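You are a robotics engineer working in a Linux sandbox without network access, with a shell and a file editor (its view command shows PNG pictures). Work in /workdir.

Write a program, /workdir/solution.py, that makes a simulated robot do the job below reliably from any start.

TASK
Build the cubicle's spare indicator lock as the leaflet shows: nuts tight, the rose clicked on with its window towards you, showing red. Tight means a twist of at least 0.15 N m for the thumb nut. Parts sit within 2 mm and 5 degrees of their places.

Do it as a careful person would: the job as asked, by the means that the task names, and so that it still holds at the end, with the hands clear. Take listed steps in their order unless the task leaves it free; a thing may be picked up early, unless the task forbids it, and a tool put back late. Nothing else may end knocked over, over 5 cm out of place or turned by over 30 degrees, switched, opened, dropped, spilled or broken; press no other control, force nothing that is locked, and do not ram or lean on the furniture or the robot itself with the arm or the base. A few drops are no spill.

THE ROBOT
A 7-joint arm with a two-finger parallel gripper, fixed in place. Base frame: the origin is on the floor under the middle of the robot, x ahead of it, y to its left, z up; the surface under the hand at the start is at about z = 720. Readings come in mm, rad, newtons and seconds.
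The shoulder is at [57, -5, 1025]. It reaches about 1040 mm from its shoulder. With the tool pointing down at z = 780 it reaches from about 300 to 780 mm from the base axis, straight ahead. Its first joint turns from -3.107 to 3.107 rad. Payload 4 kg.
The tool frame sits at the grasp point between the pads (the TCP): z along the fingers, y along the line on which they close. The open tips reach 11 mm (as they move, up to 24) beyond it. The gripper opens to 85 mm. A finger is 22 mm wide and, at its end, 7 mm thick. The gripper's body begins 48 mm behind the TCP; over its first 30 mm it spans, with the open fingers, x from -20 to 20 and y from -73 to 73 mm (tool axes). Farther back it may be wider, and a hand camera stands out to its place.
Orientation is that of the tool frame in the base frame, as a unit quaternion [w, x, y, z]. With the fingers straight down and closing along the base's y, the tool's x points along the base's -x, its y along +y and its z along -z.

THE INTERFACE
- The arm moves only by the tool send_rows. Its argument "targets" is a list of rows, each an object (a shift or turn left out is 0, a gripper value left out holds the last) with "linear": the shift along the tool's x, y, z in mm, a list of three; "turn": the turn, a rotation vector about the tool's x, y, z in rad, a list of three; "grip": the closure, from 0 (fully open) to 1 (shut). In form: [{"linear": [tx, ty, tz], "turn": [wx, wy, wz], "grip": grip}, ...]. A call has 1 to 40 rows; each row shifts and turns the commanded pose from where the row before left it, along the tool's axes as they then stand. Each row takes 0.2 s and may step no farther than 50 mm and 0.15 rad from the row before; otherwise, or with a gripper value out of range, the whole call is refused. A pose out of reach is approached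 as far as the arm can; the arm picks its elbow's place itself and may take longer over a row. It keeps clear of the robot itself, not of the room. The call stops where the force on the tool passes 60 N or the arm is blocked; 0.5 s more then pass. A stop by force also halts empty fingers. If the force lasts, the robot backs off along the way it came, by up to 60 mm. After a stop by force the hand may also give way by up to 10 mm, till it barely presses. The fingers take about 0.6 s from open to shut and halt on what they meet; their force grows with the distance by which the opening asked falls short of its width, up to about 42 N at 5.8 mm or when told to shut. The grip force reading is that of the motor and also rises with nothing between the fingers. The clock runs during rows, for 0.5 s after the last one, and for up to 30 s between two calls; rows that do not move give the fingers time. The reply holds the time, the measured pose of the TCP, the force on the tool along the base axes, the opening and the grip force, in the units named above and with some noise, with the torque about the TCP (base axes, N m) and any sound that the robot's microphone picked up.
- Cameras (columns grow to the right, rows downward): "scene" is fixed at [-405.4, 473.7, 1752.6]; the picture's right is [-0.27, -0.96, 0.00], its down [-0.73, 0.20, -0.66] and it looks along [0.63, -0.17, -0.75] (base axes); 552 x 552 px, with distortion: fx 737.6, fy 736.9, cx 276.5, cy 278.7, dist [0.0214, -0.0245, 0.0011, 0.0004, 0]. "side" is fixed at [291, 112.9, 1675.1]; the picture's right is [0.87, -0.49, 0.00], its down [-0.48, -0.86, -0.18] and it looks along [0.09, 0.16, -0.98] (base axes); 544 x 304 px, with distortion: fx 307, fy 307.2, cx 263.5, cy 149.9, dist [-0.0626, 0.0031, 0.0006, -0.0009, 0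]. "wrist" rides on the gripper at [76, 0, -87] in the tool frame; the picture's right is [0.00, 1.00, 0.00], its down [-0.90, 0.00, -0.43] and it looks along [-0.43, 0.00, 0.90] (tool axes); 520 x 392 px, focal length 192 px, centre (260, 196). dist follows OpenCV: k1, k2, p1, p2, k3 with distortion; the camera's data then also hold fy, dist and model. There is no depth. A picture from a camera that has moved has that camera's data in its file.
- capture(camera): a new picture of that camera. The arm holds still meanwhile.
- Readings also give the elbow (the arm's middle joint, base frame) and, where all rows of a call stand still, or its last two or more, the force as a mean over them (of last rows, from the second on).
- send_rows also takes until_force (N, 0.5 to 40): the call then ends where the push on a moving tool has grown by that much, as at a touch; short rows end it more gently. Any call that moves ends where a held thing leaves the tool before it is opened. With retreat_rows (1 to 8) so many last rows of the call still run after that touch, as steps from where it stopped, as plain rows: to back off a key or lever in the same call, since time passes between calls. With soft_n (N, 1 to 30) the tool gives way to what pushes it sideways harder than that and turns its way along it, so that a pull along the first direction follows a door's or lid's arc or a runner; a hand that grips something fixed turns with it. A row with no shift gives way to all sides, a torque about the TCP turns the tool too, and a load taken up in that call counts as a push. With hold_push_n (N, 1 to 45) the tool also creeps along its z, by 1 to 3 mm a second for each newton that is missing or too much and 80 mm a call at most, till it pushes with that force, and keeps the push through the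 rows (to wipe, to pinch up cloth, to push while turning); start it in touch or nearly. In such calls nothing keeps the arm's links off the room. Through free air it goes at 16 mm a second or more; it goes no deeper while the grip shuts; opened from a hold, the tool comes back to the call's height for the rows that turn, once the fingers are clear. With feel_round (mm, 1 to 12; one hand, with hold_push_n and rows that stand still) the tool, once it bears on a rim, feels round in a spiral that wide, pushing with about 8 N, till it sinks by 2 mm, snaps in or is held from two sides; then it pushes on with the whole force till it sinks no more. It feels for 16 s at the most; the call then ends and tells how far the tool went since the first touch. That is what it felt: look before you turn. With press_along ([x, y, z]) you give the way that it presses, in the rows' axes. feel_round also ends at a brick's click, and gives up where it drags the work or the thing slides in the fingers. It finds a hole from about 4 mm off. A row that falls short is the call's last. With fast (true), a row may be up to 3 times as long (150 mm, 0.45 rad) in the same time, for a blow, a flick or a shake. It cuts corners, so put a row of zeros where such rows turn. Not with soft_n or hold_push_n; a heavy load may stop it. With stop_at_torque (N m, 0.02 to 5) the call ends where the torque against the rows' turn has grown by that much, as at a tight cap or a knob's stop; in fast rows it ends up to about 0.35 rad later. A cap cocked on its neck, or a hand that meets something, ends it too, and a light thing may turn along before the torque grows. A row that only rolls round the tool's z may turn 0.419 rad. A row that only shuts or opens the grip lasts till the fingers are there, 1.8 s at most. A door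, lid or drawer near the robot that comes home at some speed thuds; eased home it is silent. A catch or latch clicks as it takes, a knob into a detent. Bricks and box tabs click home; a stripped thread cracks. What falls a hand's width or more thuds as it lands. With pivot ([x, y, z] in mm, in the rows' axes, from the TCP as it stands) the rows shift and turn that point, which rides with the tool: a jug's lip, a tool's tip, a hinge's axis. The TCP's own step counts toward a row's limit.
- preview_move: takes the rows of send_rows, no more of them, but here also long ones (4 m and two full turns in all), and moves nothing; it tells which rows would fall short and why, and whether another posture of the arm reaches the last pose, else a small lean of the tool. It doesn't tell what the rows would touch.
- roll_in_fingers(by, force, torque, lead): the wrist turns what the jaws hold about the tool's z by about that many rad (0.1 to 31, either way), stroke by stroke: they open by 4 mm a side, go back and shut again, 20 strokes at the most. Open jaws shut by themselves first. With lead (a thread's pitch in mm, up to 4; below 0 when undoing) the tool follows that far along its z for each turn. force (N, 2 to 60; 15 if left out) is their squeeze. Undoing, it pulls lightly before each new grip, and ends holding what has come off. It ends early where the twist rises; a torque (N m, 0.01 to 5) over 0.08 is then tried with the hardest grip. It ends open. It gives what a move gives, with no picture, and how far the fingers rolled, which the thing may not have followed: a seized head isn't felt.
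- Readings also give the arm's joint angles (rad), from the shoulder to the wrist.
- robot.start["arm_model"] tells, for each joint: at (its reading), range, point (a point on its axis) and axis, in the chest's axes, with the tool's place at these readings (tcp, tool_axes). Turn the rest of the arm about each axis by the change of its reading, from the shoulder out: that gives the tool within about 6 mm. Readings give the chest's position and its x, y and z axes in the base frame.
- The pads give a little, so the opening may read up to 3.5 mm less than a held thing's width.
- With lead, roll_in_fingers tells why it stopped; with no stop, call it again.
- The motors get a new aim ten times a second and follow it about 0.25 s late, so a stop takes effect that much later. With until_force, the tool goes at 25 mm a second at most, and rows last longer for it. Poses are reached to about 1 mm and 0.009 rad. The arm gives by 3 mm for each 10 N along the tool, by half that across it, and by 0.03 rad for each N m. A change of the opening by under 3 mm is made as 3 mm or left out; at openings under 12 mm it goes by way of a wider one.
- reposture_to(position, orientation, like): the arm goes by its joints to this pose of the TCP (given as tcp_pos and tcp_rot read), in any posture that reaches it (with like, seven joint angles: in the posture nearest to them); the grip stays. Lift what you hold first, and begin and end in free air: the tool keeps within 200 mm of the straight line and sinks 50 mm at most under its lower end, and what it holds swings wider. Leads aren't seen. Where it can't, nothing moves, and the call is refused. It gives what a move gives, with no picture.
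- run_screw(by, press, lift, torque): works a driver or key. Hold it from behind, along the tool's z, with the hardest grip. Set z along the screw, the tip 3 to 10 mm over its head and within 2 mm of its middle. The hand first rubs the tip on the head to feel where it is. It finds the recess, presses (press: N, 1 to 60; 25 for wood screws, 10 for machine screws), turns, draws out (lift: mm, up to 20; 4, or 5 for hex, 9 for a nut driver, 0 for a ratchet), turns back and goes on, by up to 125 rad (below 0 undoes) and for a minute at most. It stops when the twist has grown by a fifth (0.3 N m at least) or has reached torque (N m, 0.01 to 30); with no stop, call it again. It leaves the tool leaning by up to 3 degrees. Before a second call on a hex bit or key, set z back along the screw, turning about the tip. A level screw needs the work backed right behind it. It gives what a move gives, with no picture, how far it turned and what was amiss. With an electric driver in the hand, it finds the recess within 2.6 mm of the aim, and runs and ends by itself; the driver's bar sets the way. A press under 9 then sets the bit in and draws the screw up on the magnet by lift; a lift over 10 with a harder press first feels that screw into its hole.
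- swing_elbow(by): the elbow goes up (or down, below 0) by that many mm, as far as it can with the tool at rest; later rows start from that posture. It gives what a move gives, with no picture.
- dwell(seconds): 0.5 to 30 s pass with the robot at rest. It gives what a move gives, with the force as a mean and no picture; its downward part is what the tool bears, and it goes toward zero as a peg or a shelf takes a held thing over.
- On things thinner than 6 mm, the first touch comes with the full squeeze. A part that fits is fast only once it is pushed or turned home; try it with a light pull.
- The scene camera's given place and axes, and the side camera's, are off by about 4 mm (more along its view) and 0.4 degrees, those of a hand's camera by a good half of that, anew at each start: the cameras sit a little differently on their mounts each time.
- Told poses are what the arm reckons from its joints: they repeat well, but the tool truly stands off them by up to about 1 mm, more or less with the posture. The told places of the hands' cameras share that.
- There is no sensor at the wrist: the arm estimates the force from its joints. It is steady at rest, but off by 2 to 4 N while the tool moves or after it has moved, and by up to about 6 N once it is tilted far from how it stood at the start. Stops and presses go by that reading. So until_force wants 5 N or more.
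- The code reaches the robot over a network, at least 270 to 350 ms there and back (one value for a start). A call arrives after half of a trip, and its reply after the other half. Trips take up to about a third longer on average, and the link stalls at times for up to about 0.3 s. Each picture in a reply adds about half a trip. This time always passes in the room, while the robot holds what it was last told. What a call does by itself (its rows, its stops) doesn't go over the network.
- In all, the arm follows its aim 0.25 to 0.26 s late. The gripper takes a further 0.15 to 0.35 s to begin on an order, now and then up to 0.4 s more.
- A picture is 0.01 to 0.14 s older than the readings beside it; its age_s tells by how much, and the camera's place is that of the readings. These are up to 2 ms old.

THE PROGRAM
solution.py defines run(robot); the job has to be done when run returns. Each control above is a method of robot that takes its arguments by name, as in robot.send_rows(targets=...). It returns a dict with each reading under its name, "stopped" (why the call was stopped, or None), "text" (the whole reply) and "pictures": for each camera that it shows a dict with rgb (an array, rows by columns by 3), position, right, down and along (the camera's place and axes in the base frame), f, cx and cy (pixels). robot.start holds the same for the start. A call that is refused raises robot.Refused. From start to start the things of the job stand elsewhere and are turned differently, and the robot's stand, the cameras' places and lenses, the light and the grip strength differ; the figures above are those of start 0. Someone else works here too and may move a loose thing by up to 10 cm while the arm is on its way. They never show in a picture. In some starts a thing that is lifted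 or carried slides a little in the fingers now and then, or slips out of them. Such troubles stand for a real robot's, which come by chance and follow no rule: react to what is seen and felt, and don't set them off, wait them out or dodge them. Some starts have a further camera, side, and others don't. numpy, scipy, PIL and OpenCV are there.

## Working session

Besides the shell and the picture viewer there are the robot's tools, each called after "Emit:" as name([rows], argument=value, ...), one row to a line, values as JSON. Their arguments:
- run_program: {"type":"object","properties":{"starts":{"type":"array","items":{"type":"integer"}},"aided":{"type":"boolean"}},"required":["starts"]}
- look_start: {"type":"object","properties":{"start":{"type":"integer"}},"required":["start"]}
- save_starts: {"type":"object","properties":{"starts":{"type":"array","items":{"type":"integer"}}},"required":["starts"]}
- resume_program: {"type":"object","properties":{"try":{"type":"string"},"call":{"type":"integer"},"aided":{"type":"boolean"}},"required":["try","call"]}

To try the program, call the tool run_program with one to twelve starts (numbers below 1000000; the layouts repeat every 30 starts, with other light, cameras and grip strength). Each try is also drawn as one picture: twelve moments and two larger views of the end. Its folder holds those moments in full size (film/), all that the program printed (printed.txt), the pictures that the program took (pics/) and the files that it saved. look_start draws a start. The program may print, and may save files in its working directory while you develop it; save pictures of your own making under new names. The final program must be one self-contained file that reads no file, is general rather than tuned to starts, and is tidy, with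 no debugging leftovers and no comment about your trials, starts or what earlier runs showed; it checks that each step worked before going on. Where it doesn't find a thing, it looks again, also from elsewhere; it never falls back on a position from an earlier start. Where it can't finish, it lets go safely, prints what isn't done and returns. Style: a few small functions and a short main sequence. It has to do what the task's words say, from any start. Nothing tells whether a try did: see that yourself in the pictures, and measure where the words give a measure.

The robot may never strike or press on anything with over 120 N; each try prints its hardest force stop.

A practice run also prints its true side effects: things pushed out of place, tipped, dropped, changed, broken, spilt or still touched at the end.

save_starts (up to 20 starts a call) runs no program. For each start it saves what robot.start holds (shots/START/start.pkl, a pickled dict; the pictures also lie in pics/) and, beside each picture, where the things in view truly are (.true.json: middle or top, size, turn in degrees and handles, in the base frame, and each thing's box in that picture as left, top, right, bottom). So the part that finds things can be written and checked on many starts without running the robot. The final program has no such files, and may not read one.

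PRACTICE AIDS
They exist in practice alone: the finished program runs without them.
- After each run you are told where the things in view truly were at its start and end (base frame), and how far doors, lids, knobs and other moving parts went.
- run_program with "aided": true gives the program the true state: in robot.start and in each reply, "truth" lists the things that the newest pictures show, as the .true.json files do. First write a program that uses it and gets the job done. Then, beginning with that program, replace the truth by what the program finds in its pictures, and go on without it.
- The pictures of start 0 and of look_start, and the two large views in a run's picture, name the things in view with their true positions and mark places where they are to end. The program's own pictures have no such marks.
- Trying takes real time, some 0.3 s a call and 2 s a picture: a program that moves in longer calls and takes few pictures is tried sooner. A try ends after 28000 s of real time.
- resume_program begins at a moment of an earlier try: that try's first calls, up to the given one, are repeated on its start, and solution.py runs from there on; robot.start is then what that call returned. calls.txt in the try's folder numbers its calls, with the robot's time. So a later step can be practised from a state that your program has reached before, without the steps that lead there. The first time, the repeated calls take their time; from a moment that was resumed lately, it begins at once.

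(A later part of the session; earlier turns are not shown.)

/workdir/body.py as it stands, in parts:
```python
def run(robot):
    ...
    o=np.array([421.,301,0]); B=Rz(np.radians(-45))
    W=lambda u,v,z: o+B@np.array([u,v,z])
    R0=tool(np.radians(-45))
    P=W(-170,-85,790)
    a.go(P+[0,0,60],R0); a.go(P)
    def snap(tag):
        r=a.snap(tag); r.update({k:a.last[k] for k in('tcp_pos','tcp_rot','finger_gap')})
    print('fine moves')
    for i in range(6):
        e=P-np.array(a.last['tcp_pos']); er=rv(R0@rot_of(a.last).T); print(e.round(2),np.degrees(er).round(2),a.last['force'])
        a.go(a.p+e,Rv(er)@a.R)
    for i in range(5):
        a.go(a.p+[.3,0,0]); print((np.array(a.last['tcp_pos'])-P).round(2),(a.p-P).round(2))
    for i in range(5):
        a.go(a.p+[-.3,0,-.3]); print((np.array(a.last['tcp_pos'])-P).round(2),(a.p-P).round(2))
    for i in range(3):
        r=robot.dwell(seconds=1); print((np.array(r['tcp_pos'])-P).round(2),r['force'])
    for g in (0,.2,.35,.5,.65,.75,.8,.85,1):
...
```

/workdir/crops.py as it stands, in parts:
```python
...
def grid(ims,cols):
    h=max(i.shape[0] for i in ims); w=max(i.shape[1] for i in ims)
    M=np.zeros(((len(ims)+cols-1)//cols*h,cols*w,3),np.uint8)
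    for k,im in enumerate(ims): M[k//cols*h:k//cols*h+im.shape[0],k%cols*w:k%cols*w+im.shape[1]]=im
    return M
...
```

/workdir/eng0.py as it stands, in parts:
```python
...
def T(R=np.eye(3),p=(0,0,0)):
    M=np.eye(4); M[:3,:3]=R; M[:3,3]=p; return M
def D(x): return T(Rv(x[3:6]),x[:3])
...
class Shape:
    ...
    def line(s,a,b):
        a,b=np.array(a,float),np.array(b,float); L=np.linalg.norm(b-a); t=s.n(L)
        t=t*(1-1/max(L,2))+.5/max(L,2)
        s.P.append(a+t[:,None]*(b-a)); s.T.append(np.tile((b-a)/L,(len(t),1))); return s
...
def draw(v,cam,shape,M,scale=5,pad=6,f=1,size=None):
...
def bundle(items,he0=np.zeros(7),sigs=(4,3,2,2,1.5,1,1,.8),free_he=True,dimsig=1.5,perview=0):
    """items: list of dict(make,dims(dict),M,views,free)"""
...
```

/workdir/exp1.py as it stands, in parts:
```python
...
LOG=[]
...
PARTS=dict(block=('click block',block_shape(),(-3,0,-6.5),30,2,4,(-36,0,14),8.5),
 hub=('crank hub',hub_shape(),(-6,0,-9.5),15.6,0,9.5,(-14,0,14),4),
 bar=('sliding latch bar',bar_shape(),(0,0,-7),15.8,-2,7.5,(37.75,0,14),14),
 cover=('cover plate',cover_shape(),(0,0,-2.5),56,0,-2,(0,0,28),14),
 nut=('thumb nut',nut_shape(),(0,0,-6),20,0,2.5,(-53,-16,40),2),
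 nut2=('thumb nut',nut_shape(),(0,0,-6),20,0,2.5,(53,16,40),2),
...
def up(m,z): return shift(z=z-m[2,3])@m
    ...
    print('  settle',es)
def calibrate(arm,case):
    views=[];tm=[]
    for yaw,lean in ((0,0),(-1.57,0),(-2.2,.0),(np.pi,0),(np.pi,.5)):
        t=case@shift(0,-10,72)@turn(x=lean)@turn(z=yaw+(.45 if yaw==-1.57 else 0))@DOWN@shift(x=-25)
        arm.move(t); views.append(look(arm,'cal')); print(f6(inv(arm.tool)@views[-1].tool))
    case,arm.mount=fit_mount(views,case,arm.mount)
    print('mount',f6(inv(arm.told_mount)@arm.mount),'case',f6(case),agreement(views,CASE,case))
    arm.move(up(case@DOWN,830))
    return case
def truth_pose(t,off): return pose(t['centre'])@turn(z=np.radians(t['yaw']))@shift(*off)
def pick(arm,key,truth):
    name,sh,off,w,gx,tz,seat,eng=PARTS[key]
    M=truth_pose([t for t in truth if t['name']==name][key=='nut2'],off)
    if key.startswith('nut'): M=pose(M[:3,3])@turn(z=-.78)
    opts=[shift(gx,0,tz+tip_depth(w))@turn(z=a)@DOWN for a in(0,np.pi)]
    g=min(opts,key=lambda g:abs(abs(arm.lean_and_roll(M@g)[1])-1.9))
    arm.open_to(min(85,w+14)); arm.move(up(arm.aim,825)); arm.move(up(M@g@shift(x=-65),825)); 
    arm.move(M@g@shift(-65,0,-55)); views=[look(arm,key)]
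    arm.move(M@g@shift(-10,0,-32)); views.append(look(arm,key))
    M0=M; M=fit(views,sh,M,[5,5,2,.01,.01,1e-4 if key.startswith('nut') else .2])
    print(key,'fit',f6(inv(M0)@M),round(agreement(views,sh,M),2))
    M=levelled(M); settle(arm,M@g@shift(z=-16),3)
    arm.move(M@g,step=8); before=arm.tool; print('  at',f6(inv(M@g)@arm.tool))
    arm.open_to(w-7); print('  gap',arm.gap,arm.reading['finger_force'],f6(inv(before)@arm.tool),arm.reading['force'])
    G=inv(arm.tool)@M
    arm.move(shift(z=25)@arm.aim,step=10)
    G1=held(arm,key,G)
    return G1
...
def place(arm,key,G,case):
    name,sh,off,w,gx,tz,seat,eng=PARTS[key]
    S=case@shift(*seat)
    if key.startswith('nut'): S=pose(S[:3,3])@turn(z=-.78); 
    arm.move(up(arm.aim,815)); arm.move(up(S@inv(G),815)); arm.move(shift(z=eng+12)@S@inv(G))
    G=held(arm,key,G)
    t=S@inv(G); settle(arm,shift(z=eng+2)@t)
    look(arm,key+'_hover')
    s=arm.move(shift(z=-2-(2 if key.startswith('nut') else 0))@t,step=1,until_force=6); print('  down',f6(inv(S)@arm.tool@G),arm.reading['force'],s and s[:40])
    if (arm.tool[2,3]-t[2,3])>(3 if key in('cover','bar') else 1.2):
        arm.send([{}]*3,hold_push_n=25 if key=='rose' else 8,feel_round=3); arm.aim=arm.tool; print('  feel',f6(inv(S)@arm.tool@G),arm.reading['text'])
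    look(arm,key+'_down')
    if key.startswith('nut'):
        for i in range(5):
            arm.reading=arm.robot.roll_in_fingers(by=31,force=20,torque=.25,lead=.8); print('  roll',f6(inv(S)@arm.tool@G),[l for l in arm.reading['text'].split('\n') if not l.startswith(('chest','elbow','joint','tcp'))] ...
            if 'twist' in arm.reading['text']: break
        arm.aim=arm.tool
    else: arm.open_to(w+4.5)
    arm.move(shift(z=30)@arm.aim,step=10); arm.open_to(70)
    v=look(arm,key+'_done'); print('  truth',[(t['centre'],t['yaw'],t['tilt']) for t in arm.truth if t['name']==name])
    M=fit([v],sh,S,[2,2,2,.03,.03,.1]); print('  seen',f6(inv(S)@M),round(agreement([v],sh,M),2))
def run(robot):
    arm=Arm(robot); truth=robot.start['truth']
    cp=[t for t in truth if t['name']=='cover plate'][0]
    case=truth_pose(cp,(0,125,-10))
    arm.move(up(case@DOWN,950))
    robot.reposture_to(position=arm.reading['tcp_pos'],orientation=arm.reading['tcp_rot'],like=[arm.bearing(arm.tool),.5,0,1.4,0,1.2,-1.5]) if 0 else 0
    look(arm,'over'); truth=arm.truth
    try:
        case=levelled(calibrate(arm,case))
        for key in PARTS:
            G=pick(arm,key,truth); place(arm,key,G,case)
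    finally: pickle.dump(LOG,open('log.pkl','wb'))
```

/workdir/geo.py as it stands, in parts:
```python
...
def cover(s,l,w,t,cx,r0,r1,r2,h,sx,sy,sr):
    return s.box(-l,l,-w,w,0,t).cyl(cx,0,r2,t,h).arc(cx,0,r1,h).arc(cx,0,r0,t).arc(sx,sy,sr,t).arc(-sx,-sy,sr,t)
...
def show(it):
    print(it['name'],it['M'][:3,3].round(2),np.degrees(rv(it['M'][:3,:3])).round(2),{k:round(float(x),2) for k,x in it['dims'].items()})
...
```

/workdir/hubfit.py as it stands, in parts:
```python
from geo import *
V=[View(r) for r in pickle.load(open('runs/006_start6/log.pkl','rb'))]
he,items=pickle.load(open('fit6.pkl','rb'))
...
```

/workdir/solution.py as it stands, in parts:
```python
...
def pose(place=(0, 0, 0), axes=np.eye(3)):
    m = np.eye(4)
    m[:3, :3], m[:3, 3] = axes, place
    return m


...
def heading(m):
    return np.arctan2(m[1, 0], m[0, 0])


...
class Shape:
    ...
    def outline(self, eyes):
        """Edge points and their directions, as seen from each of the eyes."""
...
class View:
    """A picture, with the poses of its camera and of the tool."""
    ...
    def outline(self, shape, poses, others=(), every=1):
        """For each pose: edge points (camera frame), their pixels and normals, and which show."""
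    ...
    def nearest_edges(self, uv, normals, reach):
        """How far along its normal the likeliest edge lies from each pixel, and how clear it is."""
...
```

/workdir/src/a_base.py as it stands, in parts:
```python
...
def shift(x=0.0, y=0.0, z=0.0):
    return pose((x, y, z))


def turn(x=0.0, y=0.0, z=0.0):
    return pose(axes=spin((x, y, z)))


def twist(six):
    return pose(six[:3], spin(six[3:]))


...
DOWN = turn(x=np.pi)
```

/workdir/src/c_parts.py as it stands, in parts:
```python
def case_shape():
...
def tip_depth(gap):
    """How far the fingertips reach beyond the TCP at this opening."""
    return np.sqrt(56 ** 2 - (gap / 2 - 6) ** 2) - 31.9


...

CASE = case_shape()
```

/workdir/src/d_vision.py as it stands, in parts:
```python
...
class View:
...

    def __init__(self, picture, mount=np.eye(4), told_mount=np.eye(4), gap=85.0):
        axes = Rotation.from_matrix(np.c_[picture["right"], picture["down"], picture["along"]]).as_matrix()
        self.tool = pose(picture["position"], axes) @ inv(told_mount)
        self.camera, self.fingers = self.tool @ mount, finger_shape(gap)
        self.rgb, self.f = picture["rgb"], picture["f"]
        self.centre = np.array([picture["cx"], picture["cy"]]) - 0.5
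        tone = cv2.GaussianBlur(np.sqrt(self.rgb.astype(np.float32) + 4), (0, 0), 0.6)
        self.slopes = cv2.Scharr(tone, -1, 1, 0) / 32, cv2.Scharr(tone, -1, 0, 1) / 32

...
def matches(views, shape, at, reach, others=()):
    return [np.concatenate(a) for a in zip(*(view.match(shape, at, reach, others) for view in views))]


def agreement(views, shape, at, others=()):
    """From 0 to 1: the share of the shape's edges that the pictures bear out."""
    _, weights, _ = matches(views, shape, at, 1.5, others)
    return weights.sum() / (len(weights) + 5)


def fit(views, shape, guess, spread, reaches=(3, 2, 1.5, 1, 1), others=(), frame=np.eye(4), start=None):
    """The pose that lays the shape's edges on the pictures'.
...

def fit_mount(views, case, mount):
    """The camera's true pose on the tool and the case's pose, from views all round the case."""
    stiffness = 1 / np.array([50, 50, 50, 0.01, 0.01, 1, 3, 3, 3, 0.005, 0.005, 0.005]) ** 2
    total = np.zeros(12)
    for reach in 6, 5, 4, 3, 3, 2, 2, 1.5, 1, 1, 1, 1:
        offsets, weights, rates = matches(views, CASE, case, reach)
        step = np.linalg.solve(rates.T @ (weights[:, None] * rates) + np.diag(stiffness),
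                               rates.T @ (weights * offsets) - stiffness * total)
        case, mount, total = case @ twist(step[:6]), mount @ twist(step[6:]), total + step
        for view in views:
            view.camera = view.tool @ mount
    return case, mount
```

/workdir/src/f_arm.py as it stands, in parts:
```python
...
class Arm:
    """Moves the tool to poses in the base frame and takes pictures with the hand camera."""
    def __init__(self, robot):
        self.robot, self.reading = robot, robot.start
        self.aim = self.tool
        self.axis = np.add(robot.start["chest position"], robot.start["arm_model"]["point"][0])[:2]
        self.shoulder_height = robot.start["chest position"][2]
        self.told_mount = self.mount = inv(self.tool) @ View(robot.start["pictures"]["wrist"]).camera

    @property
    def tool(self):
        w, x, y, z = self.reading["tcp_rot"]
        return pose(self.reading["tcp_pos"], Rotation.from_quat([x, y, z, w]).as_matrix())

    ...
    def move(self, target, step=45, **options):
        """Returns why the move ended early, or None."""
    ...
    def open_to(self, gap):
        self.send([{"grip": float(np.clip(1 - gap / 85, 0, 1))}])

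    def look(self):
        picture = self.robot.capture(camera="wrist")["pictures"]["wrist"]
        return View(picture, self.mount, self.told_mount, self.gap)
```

```bash
cd /workdir; cat > dev.py <<'E'
import pickle, sys, importlib.util
import numpy as np, cv2
from crops import grid
def load(path='solution.py'):
    sp=importlib.util.spec_from_file_location('S',path); S=importlib.util.module_from_spec(sp); sys.modules['S']=S; sp.loader.exec_module(S); return S
def f6(m):
    from scipy.spatial.transform import Rotation
    return np.r_[m[:3,3].round(2),np.degrees(Rotation.from_matrix(m[:3,:3]).as_rotvec()).round(2)].tolist()
def bright(im): return (255*(im/max(50,np.percentile(im,99.5))).clip(0,1)**.65).astype(np.uint8)
def overlay(v,shape,M,size=380,pad=8,others=(),label=''):
    near,uv,n,seen=(a[0] for a in v.outline(shape,M[None],others))
    if not seen.any(): return np.zeros((10,10,3),np.uint8)
    uv,n=uv[seen],n[seen]; d,w=v.nearest_edges(uv,n,1)
    lo=(uv.min(0)-pad).astype(int).clip(0); hi=(uv.max(0)+pad).astype(int)
    im=bright(v.rgb[lo[1]:hi[1],lo[0]:hi[0],::-1]); s=size/max(im.shape[:2])
    im=cv2.resize(im,None,fx=s,fy=s,interpolation=cv2.INTER_CUBIC)
    for q,dd,ww in zip(uv,d,w): cv2.circle(im,tuple((((q-lo+.5)*s-.5)*16).astype(int)),16,(0,255,0) if abs(dd)<.7 and ww>.3 else (0,0,255),-1,cv2.LINE_AA,4)
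    cv2.putText(im,label,(3,14),0,.45,(0,255,255),1)
    return im
E
python3 - <<'E'
from dev import *
S=load()
L=pickle.load(open('runs/008_start23/log.pkl','rb'))
for r in L[:26]:
    w,x,y,z=r['reading']['tcp_rot']; Tt=S.pose(r['reading']['tcp_pos'],S.Rotation.from_quat([x,y,z,w]).as_matrix())
    C=S.View(r['pic']).camera
    Rt=C[:3,:3]@np.array([[0,-.9027,-.4302],[1,0,0],[0,-.4302,.9027]]).T
    d=C[:3,3]-Rt@[75.8,0,-86.64]-Tt[:3,3]
    print(r['tag'],Tt[:3,3],round(np.degrees(S.heading(Tt))),d.round(2),(Rt.T@d).round(2),r['pic']['age_s'],np.round(r['reading']['joint angles'],1))
ims=[cv2.resize(bright(r['pic']['rgb'][130:300,150:370,::-1]),None,fx=1.4,fy=1.4,interpolation=cv2.INTER_CUBIC) for r in L if r['tag'].endswith(('held','down'))]
cv2.imwrite('v/a.png',grid(ims,6))
E
```

```text
over [456.5 336.2 949.7] -45 [-0.4  -0.46  0.29] [ 0.05  0.61 -0.28] 0.037 [ 0.9  0.6  0.4  1.4 -0.2  1.2 -1.3]
cal [431.4 346.7 801.3] -45 [-0.76 -1.02 -0.41] [0.19 1.26 0.41] 0.043 [ 0.9  0.8  0.3  1.6 -0.3  0.8 -1.3]
cal [457.4 352.8 800.9] -109 [-0.17 -0.65  0.25] [ 0.67 -0.05 -0.25] 0.04 [ 1.1  0.8  0.6  1.5 -0.5  0.9 -2.2]
cal [473.9 332.6 801. ] -171 [-0.51 -0.88 -0.25] [ 0.64 -0.79  0.25] 0.037 [ 0.3  0.9 -0.8  1.5  0.7  1.   2.1]
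cal [467.4 310.8 801.6] 135 [-0.23 -1.    0.05] [-0.55 -0.86 -0.05] 0.03 [ 0.3  0.8 -0.5  1.6  0.5  0.9  1.3]
cal [466.3 311.7 801.8] 135 [-0.38 -1.75 -0.67] [-0.98 -1.64 -0.14] 0.037 [ 0.6  0.6  0.   2.1  0.8 -0.1  1. ]
block [424.7 525.7 811.4] -135 [-0.63 -0.92 -0.06] [ 1.09 -0.21  0.06] 0.035 [ 0.7  1.1 -0.7  1.   0.7  1.3  2.6]
block [385.5 486.3 788.4] -135 [-0.55 -0.6  -0.16] [ 0.81 -0.04  0.16] 0.03 [ 0.6  1.  -0.7  1.3  0.7  1.1  2.5]
block_held [376.8 477.7 783.4] -135 [-0.63 -0.74 -0.28] [ 0.97 -0.08  0.28] 0.043 [ 0.6  1.  -0.7  1.3  0.7  1.   2.5]
block_held [433.  358.9 791.4] -45 [-0.69 -0.73  0.28] [ 0.03  1.01 -0.28] 0.02 [ 1.   0.8  0.4  1.6 -0.4  0.8 -1.2]
block_hover [433.4 358.7 781.5] -46 [-0.48 -0.93  0.68] [ 0.33  0.99 -0.68] 0.035 [ 1.   0.8  0.4  1.6 -0.4  0.8 -1.2]
block_down [433.  359.2 774.4] -44 [-0.59 -0.83  0.03] [ 0.15  1.01 -0.04] 0.023 [ 1.   0.8  0.4  1.6 -0.4  0.8 -1.2]
block_done [429.8 358.6 799.6] -44 [-0.64 -1.02  0.19] [ 0.25  1.18 -0.19] 0.048 [ 1.   0.8  0.4  1.6 -0.4  0.8 -1.2]
hub [235.3 450.8 817.5] -166 [ 0.02 -1.07  0.26] [ 0.24 -1.04 -0.26] 0.049 [ 0.8  0.8 -0.7  1.7  0.6  0.9  1.7]
hub [182.6 437.3 794.7] -166 [-0.7  -0.75  0.25] [ 0.86 -0.56 -0.25] 0.021 [ 0.9  0.8 -0.6  1.8  0.6  0.8  1.5]
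hub_held [171.1 434.  787.7] -166 [-0.24 -1.08 -0.24] [ 0.5  -0.98  0.25] 0.038 [ 0.9  0.8 -0.6  1.8  0.7  0.8  1.5]
hub_held [444.3 345.7 795.1] 134 [-0.33 -1.05  0.16] [-0.52 -0.97 -0.16] 0.051 [ 0.5  0.8 -0.4  1.6  0.4  0.8  1.3]
hub_hover [444.8 346.1 785.1] 134 [-0.17 -0.98  0.29] [-0.58 -0.81 -0.28] 0.044 [ 0.5  0.8 -0.4  1.6  0.4  0.8  1.3]
hub_down [445.2 346.5 777.2] 134 [-0.38 -0.81 -0.06] [-0.31 -0.84  0.06] 0.031 [ 0.5  0.9 -0.4  1.6  0.4  0.8  1.3]
hub_done [445.2 346.6 807.4] 134 [-0.46 -1.2  -0.05] [-0.54 -1.17  0.06] 0.033 [ 0.5  0.8 -0.4  1.5  0.4  0.9  1.3]
bar [344.6 442.2 815.5] -117 [-0.75 -0.98  0.17] [ 1.22  0.22 -0.16] 0.029 [ 1.4  0.8  0.7  1.5 -0.6  1.  -2.5]
bar [318.7 393.6 792.7] -117 [-0.34 -0.62  0.33] [ 0.7   0.02 -0.33] 0.024 [ 1.4  0.8  0.7  1.8 -0.7  0.8 -2.4]
bar_held [313.7 383.9 787.9] -117 [-0.41 -0.94 -0.16] [ 1.02 -0.06  0.16] 0.042 [ 1.4  0.8  0.7  1.8 -0.7  0.8 -2.4]
bar_held [481.6 310.1 803.7] 135 [-0.1  -1.14 -0.24] [-0.73 -0.88  0.24] 0.051 [ 0.4  0.8 -0.5  1.5  0.4  0.9  1.4]
bar_hover [481.5 309.6 792.2] 135 [-0.33 -0.97  0.14] [-0.46 -0.91 -0.14] 0.026 [ 0.4  0.8 -0.5  1.5  0.5  0.9  1.4]
bar_down [481.5 309.6 775.1] 135 [-0.45 -1.08  0.13] [-0.45 -1.08 -0.13] 0.048 [ 0.4  0.9 -0.5  1.6  0.5  0.8  1.4]
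```

View /workdir/v/a.png

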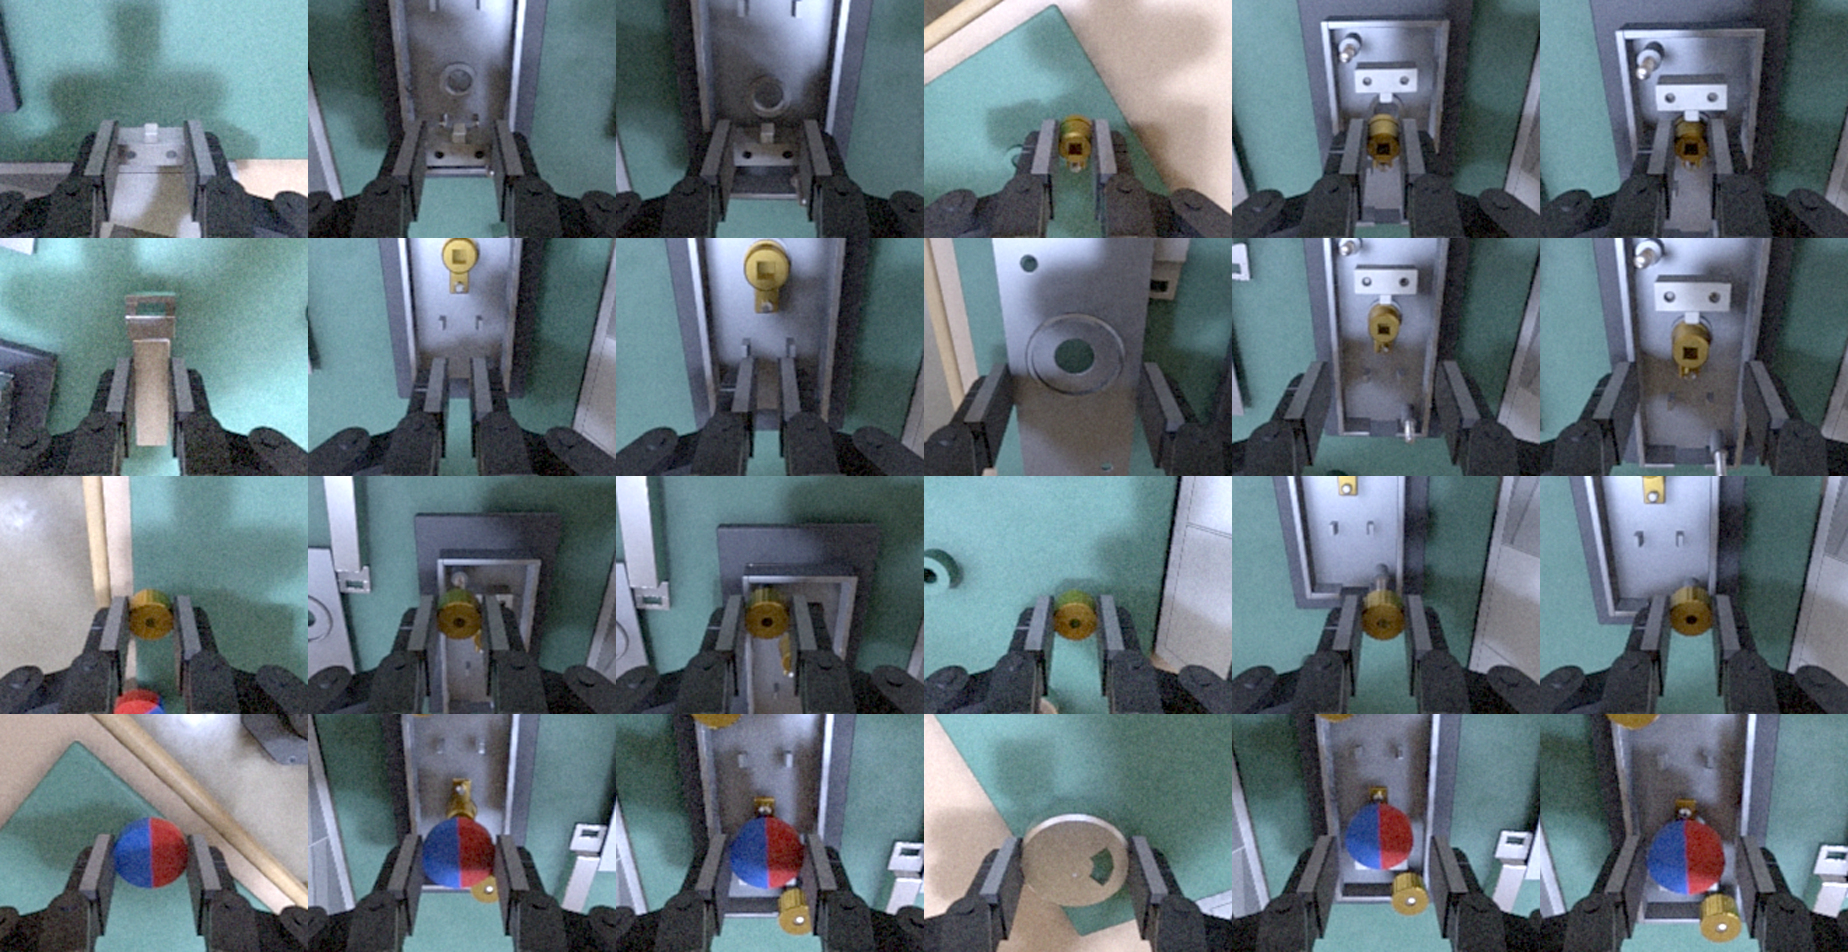

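```bash
cd /workdir; cat > t1.py <<'E'
from dev import *
S=load(); from numpy.linalg import inv
L=pickle.load(open('runs/008_start23/log.pkl','rb'))
a=np.radians(25.48); N=S.pose((75.8,0,-86.64),[[0,-np.cos(a),-np.sin(a)],[1,0,0],[0,-np.sin(a),np.cos(a)]])
mk=lambda r,m:S.View(r['pic'],m,N,r['reading']['finger_gap'])
cal=[r for r in L if r['tag']=='cal']
case0=S.shift(455.9,335.3,729)@S.turn(z=-np.pi/4)
rng=np.random.default_rng(0); res=[]
for i in range(8):
    m0=N@S.shift(*rng.normal(0,2,3)); V=[mk(r,m0) for r in cal]
    case,m=S.fit_mount(V,case0,m0); sc=S.agreement(V,S.CASE,case); res.append((sc,case,m)); print(round(sc,3),f6(inv(N)@m),f6(inv(case0)@case))
sc,case,m=max(res,key=lambda r:r[0]); V=[mk(r,m) for r in cal]
cv2.imwrite('v/a.png',grid([overlay(v,S.CASE,case,520) for v in V],3))
for key,(name,sh,off,w,gx,tz,seat,eng) in S.PARTS.items():
    rs=[r for r in L if r['tag']==key]; V=[mk(r,m) for r in rs]; t=[t for t in L[0]['truth'] if t['name']==name][key=='nut2']
    M0=S.truth_pose(t,off); M=S.fit(V,sh,M0,[5,5,2,.01,.01,.2]); print(key,f6(inv(M0)@M),S.agreement(V,sh,M).round(2))
    r=[r for r in L if r['tag']==key+'_held'][0]; v=mk(r,m); M2=S.fit([v],sh,S.shift(z=25)@M,[2,2,3,.03,.03,.1],reaches=(4,3,3,2,2,1,1,1))
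    print('    held',f6(inv(S.shift(z=25)@M)@M2),S.agreement([v],sh,M2).round(2),'tip in part',(inv(M2)@v.tool@S.shift(z=S.tip_depth(w)))[:3,3].round(2),'want',gx,tz)
E
python3 t1.py
```

```text
0.496 [1.49, 0.42, 6.3, 0.14, -0.15, 0.6] [0.14, -0.37, -0.96, -0.27, 0.3, -0.5]
0.405 [-0.84, -1.54, 5.37, -0.34, 0.66, 0.57] [0.67, -0.5, -0.8, -1.61, 0.97, -0.18]
0.399 [-0.54, -0.31, 2.55, -0.71, 0.8, 0.41] [0.16, -0.39, 0.54, 0.51, -0.06, 0.15]
0.283 [-4.04, -2.73, 6.83, -0.22, 0.73, 0.8] [0.41, 0.12, -3.66, 0.29, 0.08, -0.9]
0.243 [-0.08, 0.41, -0.89, 0.17, -1.28, -0.78] [-0.12, -0.49, -0.08, -0.82, -0.25, 0.28]
0.313 [-4.13, -0.47, 2.61, 0.19, 1.41, 0.39] [0.5, -0.95, -0.54, -0.1, 0.95, 0.25]
0.486 [1.67, 1.49, 5.42, 0.33, -0.17, 0.35] [0.2, -0.43, -0.4, -0.12, -0.06, -0.27]
0.429 [1.96, -2.92, 5.86, -0.62, -0.24, 0.12] [0.42, -0.46, -1.63, -0.18, 0.65, -0.12]
block [1.69, 0.03, 0.57, 0.06, 0.01, -0.23] 0.71
    held [-0.15, 1.2, 0.98, -0.19, -0.56, -0.24] 0.63 tip in part [ 3.54 -0.36  4.66] want 2 4
hub [0.04, 0.03, -2.37, 0.13, -0.03, 0.61] 0.4
    held [0.58, -0.83, -0.34, -0.17, 0.78, 0.88] 0.45 tip in part [-2.57 -0.4  12.56] want 0 9.5
bar [-0.46, 0.21, 0.35, 0.0, 0.42, 0.06] 0.56
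    held [-1.55, 0.59, 1.84, -0.2, -0.71, 1.39] 0.47 tip in part [-1.52 -0.6   7.47] want -2 7.5
cover [-0.39, -1.32, 0.88, -0.53, 0.26, -0.22] 0.58
    held [-0.24, -1.4, -0.37, 1.01, 0.39, 0.04] 0.66 tip in part [ 0.19  0.25 -1.18] want 0 -2
nut [0.1, -0.16, -0.7, -0.03, -0.11, 4.56] 0.65
    held [0.41, -1.53, -0.2, -0.18, 0.89, -0.0] 0.46 tip in part [-0.37  0.01  4.91] want 0 2.5
nut2 [-0.16, 0.74, -0.38, 0.01, 0.23, 1.28] 0.58
    held [-1.39, 0.14, -1.3, 1.47, -1.23, -0.0] 0.61 tip in part [1.   1.   5.78] want 0 2.5
disc [0.62, 0.02, 0.47, 0.14, 0.11, -2.04] 0.55
    held [-0.28, 0.97, -0.6, 1.55, 0.13, 0.2] 0.58 tip in part [ 1.44 -0.44 14.5 ] want 0 11.5
rose [0.09, 0.08, -1.42, 0.02, 0.34, 1.82] 0.44
    held [1.02, 1.24, 1.66, -0.1, -0.21, -1.57] 0.59 tip in part [-0.94 -0.33  3.66] want 0 3
```

```bash
cd /workdir; cat > t2.py <<'E'
from dev import *
L=pickle.load(open('runs/006_start6/log.pkl','rb'))
im=np.mean([r['pictures']['wrist']['rgb'] for r in L],axis=0)
a=(255*(im[205:330,110:230,::-1]/110).clip(0,1)**.6).astype(np.uint8)
a=cv2.resize(a,None,fx=6,fy=6,interpolation=cv2.INTER_CUBIC)
for x in range(110,230,10): cv2.putText(a,str(x),((x-110)*6,12),0,.4,(0,255,255)); a[:20,(x-110)*6+3]=255
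for y in range(210,330,10): cv2.putText(a,str(y),(0,(y-205)*6),0,.4,(0,255,255)); a[(y-205)*6+3,:20]=255
L=pickle.load(open('runs/007_start23/log.pkl','rb'))
b=[cv2.resize(bright(L[i]['pictures']['wrist']['rgb'][200:325,150:270,::-1]),None,fx=3,fy=3,interpolation=cv2.INTER_CUBIC) for i in(1,3,5,8)]
cv2.imwrite('v/a.png',np.hstack([a,grid(b,2)]))
E
python3 t2.py
```

```text
(no output)
```

View /workdir/v/a.png

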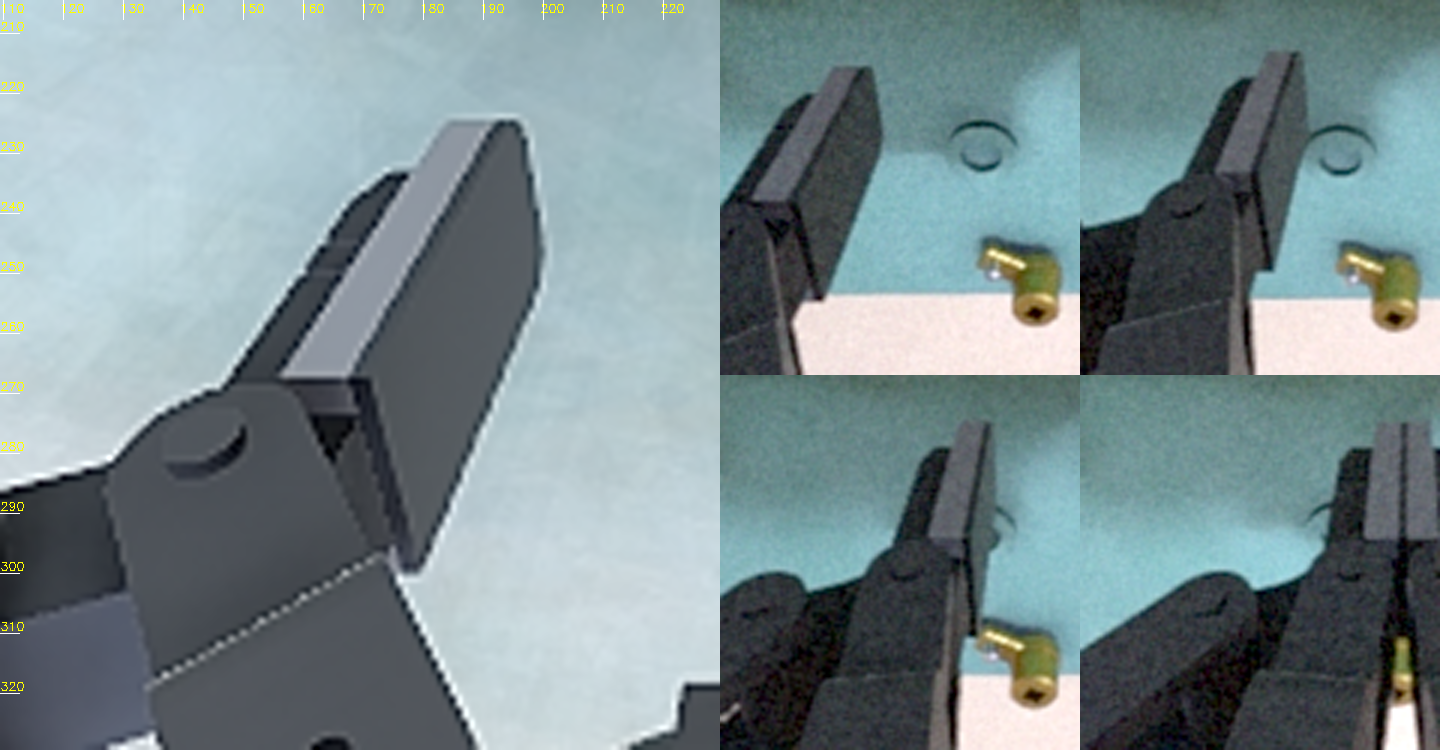

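```bash
cd /workdir; cat > t3.py <<'E'
from geo import *
import eng0
L=pickle.load(open('runs/006_start6/log.pkl','rb'))
V=[View(r) for r in L]
he,items=pickle.load(open('fit6.pkl','rb'))
for it in items: it['views']=[v for v in V if v.tag==it['name']]; it['make']=globals()[it['name']]
he[6]=0; he=bundle(items,he,sigs=(1,1,.8,.8),free_he=np.array([1]*6+[0],bool),perview=.15)
a=np.radians(25.48); N=T([[0,-np.cos(a),-np.sin(a)],[1,0,0],[0,-np.sin(a),np.cos(a)]],(75.8,0,-86.64))
m=N@D(he); print(m.round(3))
r=dict(L[0]); r['pictures']={'wrist':dict(L[0]['pictures']['wrist'],rgb=np.mean([r['pictures']['wrist']['rgb'] for r in L],axis=0))}
v=View(r); v.cam=m; v.tool=np.eye(4)
def back(u,w,axis,val):
    d=m[:3,:3]@np.r_[(np.array([u,w])-v.c)/v.f,1]; return (m[:3,3]+d*(val-m[axis,3])/d[axis]).round(2)
for p in [(196,225),(199.3,245),(199,252),(179.5,299),(170.5,268)]: print(p,back(*p,1,-42.6))
for p in [(184,224.5),(191,224.5),(156,267.5),(168,267.5)]: print(p,back(*p,0,11))
print(back(225,318.5,2,-50))
eng0.fingers=lambda g:Shape()
def fing(s,xf,tip,yo,yi,zt,zc,g):
    for k in(1,-1):
        y=42.6*k
        s.line((11,y+k*yo,zt+2),(11,y+k*yo,zc-1)).line((11,y+k*yi,zt+2),(11,y+k*yi,zc-4)).line((xf,y,zt+2),(xf,y,tip-6)).line((-5,y,tip),(5,y,tip))
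        s.line((11,y+k*2,zt),(11,y+k*(yo-1),zt)).line((11,y+k*2,zc),(11,y+k*(yo-1),zc))
    return s
it=dict(name='f',make=fing,dims=dict(xf=-11,tip=11,yo=7.5,yi=1.3,zt=-26.5,zc=10,g=0),M=np.eye(4),views=[v],free=[0,1,0,1,0,1])
bundle([it],np.zeros(7),sigs=(2,2,2,1.5,1.5,1,1,.8,.8),free_he=False); show(it)
cv2.imwrite('v/a.png',draw(v,m,fing(Shape(),**it['dims']),it['M'],size=1300))
E
python3 t3.py
```

```text
rms 0.191 he [-2.81  0.67 -3.25] [ 0.349 -0.18  -0.01 ] -0.0
[[-1.0000e-03 -9.0500e-01 -4.2500e-01  7.6590e+01]
 [ 1.0000e+00  0.0000e+00 -3.0000e-03 -2.8090e+00]
 [ 3.0000e-03 -4.2500e-01  9.0500e-01 -8.9861e+01]
 [ 0.0000e+00  0.0000e+00  0.0000e+00  1.0000e+00]]
(196, 225) [  9.38 -42.6   10.27]
(199.3, 245) [ -6.12 -42.6   10.15]
(199, 252) [ -9.84 -42.6    7.73]
(179.5, 299) [ -9.94 -42.6  -25.76]
(170.5, 268) [ 11.23 -42.6  -26.37]
(184, 224.5) [ 11.   -49.11   8.39]
(191, 224.5) [ 11.   -44.85   8.4 ]
(156, 267.5) [ 11.   -49.35 -25.86]
(168, 267.5) [ 11.   -43.98 -25.85]
[ 13.38 -14.3  -50.  ]
rms 0.076 he [-0. -0. -0.] [ 0.  0. -0.] -0.0
f [-0.   -0.03  0.  ] [-0.04 -0.   -0.07] {'xf': -10.74, 'tip': 11.52, 'yo': 6.72, 'yi': 1.64, 'zt': -25.76, 'zc': 8.73, 'g': 0.0}
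```

```bash
cd /workdir; python3 - <<'E'
import re
p='src/c_parts.py'; s=open(p).read()
s=s.replace('''CASE = case_shape()
''','''def pad_shape():
    """The edges of the wide open pads, in the tool frame."""
    s = Shape()
    for k in -1, 1:
        s.line((11, 49.3 * k, -24), (11, 49.3 * k, 8)).line((11, 44.25 * k, -24), (11, 44.25 * k, 5))
        s.line((-10.75, 42.6 * k, -24), (-10.75, 42.6 * k, 5.5)).line((-5, 42.6 * k, 11.5), (5, 42.6 * k, 11.5))
        s.line((11, 44.6 * k, -25.75), (11, 48.3 * k, -25.75)).line((11, 44.6 * k, 8.75), (11, 48.3 * k, 8.75))
    return s


CASE, PADS = case_shape(), pad_shape()
TOLD_MOUNT = shift(75.8, 0, -86.65) @ turn(y=-0.4447) @ turn(z=np.pi / 2)
''')
open(p,'w').write(s)
p='src/d_vision.py'; s=open(p).read()
s=s.replace('mount=np.eye(4), told_mount=np.eye(4), gap=85.0','mount=TOLD_MOUNT, gap=85.0').replace('inv(told_mount)','inv(TOLD_MOUNT)')
s=s[:s.index('def fit_mount')]+'''def pad_views(views, mount):
    """The views in the tool frame, with nothing in front of the pads."""
    views = [copy.copy(view) for view in views]
    for view in views:
        view.camera, view.fingers = mount, Shape()
    return views


def mount_from_pads(views):
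    """Where the camera sits on the tool, from where the open pads appear."""
    views, spread = pad_views(views, TOLD_MOUNT), [5, 5, 5, 1e-5, 1e-5, 1e-5]
    tries = [fit(views[:2], PADS, np.eye(4), spread, (4, 3, 2, 1.5, 1), start=shift(x, y, z))
             for x in (-3, 3) for y in (-4, 0, 4) for z in (-4, 4)]
    best = max(tries, key=lambda at: agreement(views, PADS, at))
    return inv(fit(views, PADS, np.eye(4), spread, (1, 1), start=best)) @ TOLD_MOUNT


def fit_mount(views, shape, at, mount):
    """The camera's pose on the tool, from the pads and from views all round a level thing."""
    stiffness = 1 / np.array([50, 50, 50, 0.005, 0.005, 1, 3, 3, 3, 0.005, 0.005, 0.005]) ** 2
    total = np.zeros(12)
    for reach in 3, 3, 2, 2, 1.5, 1, 1, 1:
        for view in views:
            view.camera = view.tool @ mount
        offsets, weights, rates = matches(pad_views(views, mount), PADS, np.eye(4), 1)
        pads = offsets, weights, rates * np.repeat([0, 1], 6)
        offsets, weights, rates = (np.concatenate(a) for a in zip(pads, matches(views, shape, at, reach)))
        step = np.linalg.solve(rates.T @ (weights[:, None] * rates) + np.diag(stiffness),
                               rates.T @ (weights * offsets) - stiffness * total)
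        at, mount, total = at @ twist(step[:6]), mount @ twist(step[6:]), total + step
    return at, mount


'''
open(p,'w').write(s)
p='src/f_arm.py'; s=open(p).read()
s=s.replace('''        self.aim = self.tool
        self.axis''','''        self.mount, self.offset = TOLD_MOUNT, np.zeros(3)
        self.aim = self.tool
        self.axis''').replace('''        self.told_mount = self.mount = inv(self.tool) @ View(robot.start["pictures"]["wrist"]).camera
''','').replace('pose(self.reading["tcp_pos"], ','pose(self.reading["tcp_pos"] + self.offset, ')
s=s.replace('''        return View(picture, self.mount, self.told_mount, self.gap)''','''        view = View(picture, self.mount, self.gap)
        drift = 0.4 * (view.tool - self.tool)[:3, 3]
        self.offset, self.aim = self.offset + drift, shift(*drift) @ self.aim
        return view''')
open(p,'w').write(s)
p='exp1.py'; s=open(p).read()
s=s[:s.index('def look(')]+'''class Spy:
    def __init__(s,r): s.r=r; s.start=r.start; s.n=0
    def __getattr__(s,k):
        def f(**kw):
            r=getattr(s.r,k)(**kw); s.n+=1; s.last=r
            if r.get('stopped'): print('   !call',s.n,k,r.get('time'),r.get('tcp_pos'),r.get('finger_gap'),r['stopped'][:110])
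            return r
        return f
def look(arm,tag):
    v=arm.look(); r=arm.robot.last
    arm.truth=r.get('truth'); LOG.append(dict(tag=tag,pic=r['pictures']['wrist'],reading={k:x for k,x in arm.reading.items() if k not in('pictures','truth')},mount=arm.mount,truth=arm.truth))
    return v
'''+s[s.index('def up('):]
s=s[:s.index('def calibrate')]+'''def calibrate(arm,case):
    views=[]; cover=case@shift(0,-125,8)
    for yaw,lean in ((0,0),(-1.1,0),(-2.2,.0),(np.pi,0),(np.pi,.5)):
        t=cover@shift(0,0,55)@turn(x=lean)@turn(z=yaw)@DOWN@shift(x=-30)
        arm.move(t); views.append(look(arm,'cal'))
    m=mount_from_pads(views); print('pads',f6(inv(TOLD_MOUNT)@m))
    cover,arm.mount=fit_mount(views,PARTS['cover'][1],cover,m)
    print('mount',f6(inv(TOLD_MOUNT)@arm.mount),'cover',f6(cover),agreement(views,PARTS['cover'][1],cover),arm.offset)
    views=[]
    for yaw in(np.pi,0):
        arm.move(case@shift(0,0,72)@turn(z=yaw)@DOWN@shift(x=-25)); views.append(look(arm,'case'))
    c=fit(views,CASE,case,[3,3,3,.005,.005,.1]); print('case',f6(c),agreement(views,CASE,c))
    arm.move(up(case@DOWN,830))
    return c
'''+s[s.index('def truth_pose'):]
s=s.replace("arm=Arm(robot);","robot=Spy(robot); arm=Arm(robot);").replace("arm.open_to(w-7)","arm.open_to(0)")
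s=s.replace('''        for i in range(5):
            arm.reading=arm.robot.roll_in_fingers(by=31,force=20,torque=.25,lead=.8)''','''        for i in range(6):
            arm.reading=arm.robot.roll_in_fingers(by=9,force=20,torque=.25,lead=1.25)''')
s=s.replace("            if 'twist' in arm.reading['text']: break","            v=look(arm,'roll'); M=max([fit([v],sh,case@shift(*seat[:2],z),[.3,.3,2,.001,.001,.001]) for z in(30,33,36,39)],key=lambda M:agreement([v],sh,M)); print('   nut at',f6(inv(case)@M)[:3],'tip',(inv(case)@arm.tool)[2,3]-tip_depth(20))\n            if arm.reading['stopped']: break")
open(p,'w').write(s)
E
cat src/a_base.py src/b_shape.py src/c_parts.py src/d_vision.py src/f_arm.py exp1.py > solution.py; python3 - <<'E'
from dev import *
S=load(); from numpy.linalg import inv
print(S.TOLD_MOUNT.round(4))
for run in('008_start23',):
  L=pickle.load(open(f'runs/{run}/log.pkl','rb'))
  V=[S.View(r['pic']) for r in L if r['tag']=='cal']
  m=S.mount_from_pads(V); print(f6(inv(S.TOLD_MOUNT)@m))
  c,m=S.fit_mount(V,S.CASE,S.shift(455.9,335.3,729)@S.turn(z=-np.pi/4),m); print(f6(inv(S.TOLD_MOUNT)@m),f6(c),S.agreement(V,S.CASE,c))
E
```

```text
[[  0.      -0.9027  -0.4302  75.8   ]
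 [  1.       0.       0.       0.    ]
 [  0.      -0.4302   0.9027 -86.65  ]
 [  0.       0.       0.       1.    ]]
[1.14, 0.02, 7.54, 0.0, 0.0, 0.0]
[1.93, 0.27, 7.4, 0.11, -0.26, 0.26] [455.47, 335.27, 727.57, 0.03, 0.0, -45.14] 0.6221351330801796
```

Emit:
run_program(starts=[23], aided=true)

```text
start 23: the program ran to its end; ended at 793 s after 287 calls; force stops 0; side effects: none; picture: runs/009_start23/film.png
truly, at the start (base frame, mm): click block middle [377.0, 479.0, 735.0], turned -135.0 degrees; crank hub middle [178.0, 436.0, 738.0], turned 14.0 degrees; sliding latch bar middle [315.0, 386.0, 736.0], turned 63.0 degrees; cover plate middle [368.0, 248.0, 739.0], turned -45.0 degrees; red and blue indicator disc middle [489.0, 45.0, 738.0], turned -89.0 degrees; thumb nut middle [431.0, 116.0, 735.0], turned -41.0 degrees; thumb nut middle [592.0, 251.0, 735.0], turned 78.0 degrees; window rose middle [634.0, 157.0, 736.0], turned -162.0 degrees; lock case middle [456.0, 336.0, 750.0], turned -45.0 degrees; green work board middle [421.0, 301.0, 730.0], turned -45.0 degrees; lock leaflet middle [587.0, 467.0, 853.0], turned -45.0 degrees
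truly, at the end (base frame, mm): click block middle [433.0, 360.0, 749.0], turned -45.0 degrees; crank hub middle [451.0, 342.0, 752.0], turned -44.0 degrees; sliding latch bar middle [483.0, 309.0, 750.0], turned -46.0 degrees; cover plate middle [456.0, 336.0, 759.0], turned -46.0 degrees; red and blue indicator disc middle [446.0, 346.0, 761.0], turned -44.0 degrees; thumb nut middle [407.0, 362.0, 765.0], turned -77.0 degrees; thumb nut middle [505.0, 309.0, 765.0], turned 34.0 degrees; window rose middle [446.0, 346.0, 766.0], turned -45.0 degrees; lock case middle [456.0, 336.0, 750.0], turned -45.0 degrees; green work board middle [421.0, 301.0, 730.0], turned -45.0 degrees; lock leaflet middle [587.0, 467.0, 853.0], turned -45.0 degrees
 asked for']
   nut at [53.08, 15.91, 29.06] tip 37.7639565355246
  truth [([407.0, 362.0, 765.0], -77.0, 0), ([505.0, 309.0, 765.0], 34.0, 0)]
  seen [0.2, 0.23, -0.04, 0.18, 0.22, 0.0] 0.32
disc fit [0.05, -0.1, -0.54, 0.05, 0.15, -1.45] 0.61
  settle [[-1.3, -0.6], [-0.1, 0.2]]
  at [0.34, -0.32, 0.11, -0.08, 0.08, -0.29]
  gap 34.0 33.2 [0.0, 0.2, 0.1, 0.08, 0.08, 0.0] [-0.7, -1.5, -1.3]
  held [0.28, 0.13, -0.05, 0.62, -0.22, -0.1] free [-0.5, 0.62, -0.94, 2.18, 0.49, 0.14] 0.57 y -0.01
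  held [0.11, -0.09, -0.07, 0.34, -0.28, 0.53] free [-0.88, 0.33, -1.18, 1.54, 0.47, 0.57] 0.59 y 0.08
  settle [[0.3, -0.6], [0.3, 0.7], [0.1, -0.2]]
  down [-0.23, -0.06, 0.31, 0.08, 0.28, 0.13] [-1.5, -1.8, 4.2] None
  truth [([446.0, 346.0, 761.0], -44.0, 0)]
  seen [-0.12, 0.23, -0.39, 0.07, -0.39, 1.12] 0.61
rose fit [0.68, 0.06, -1.12, -0.01, 0.23, 0.04] 0.54
  settle [[1.2, 0.7], [-0.6, -0.2], [-0.0, 0.2]]
  at [-0.3, -0.06, -0.64, -0.11, -0.02, 0.1]
  gap 47.5 33.6 [0.13, -0.06, -0.0, 0.0, 0.0, -0.0] [-0.3, -1.4, -0.5]
  held [-0.06, -0.02, 0.2, -0.08, 0.51, -0.01] free [0.23, 0.01, 0.56, -0.01, 0.24, 0.19] 0.56 y 0.1
  held [0.04, -0.04, 0.01, -0.22, -0.4, 0.17] free [0.1, -0.05, 0.07, -0.32, -0.5, 0.32] 0.6 y 0.13
  settle [[0.0, 0.7], [-0.2, -0.9], [-0.1, -0.2]]
   !call 281 send_rows 777.8 [445.9, 346.5, 783.8] 47.5 stopped in row 9: the force on the tool changed by as much as was asked; the commanded pose now lies on the ro
  down [-0.36, 0.12, 1.61, -0.04, 0.03, 0.15] [-0.8, -1.9, 0.8] stopped in row 9: the force on the tool 
   !call 282 send_rows 787.1 [445.6, 346.1, 781.9] 47.5 stopped in row 3: it sank and bears again, or is held from two sides; the commanded pose is now the measured o
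  feel [-0.32, 0.09, -0.29, 1.04, 0.1, -0.21] time: 787.1
tcp_pos: [445.6, 346.1, 781.9]
tcp_rot: [-0.01, 0.922, -0.387, 0.004]
force: [-0.2, -0.9, -0.7]
mean force: [-1.26, -1.71, 8.49]
moment: [0.23, 0.04, -0.02]
finger_gap: 47.5
finger_force: 33.7
joint angles: [0.864, 0.791, 0.22, 1.614, -0.236, 0.74, -1.33]
elbow: [259.0, 223.9, 1319.9]
joints allow a turn about the tool's z of: [2.269, -5.411]
the tool went since the first touch: [-0.5, -0.4, -1.8]
chest position: [-0.1, 0.2, 1024.7]
chest axes: [[1.0, 0.0, 0.0], [0.0, 1.0, 0.0], [0.0, 0.0, 1.0]]
heard: snap
stopped in row 3: it sank and bears again, or is held from two sides; the commanded pose is now the measured one
  truth [([446.0, 346.0, 766.0], -45.0, 0)]
  seen [-0.19, 0.06, 0.91, 0.37, 0.45, -0.09] 0.54
```

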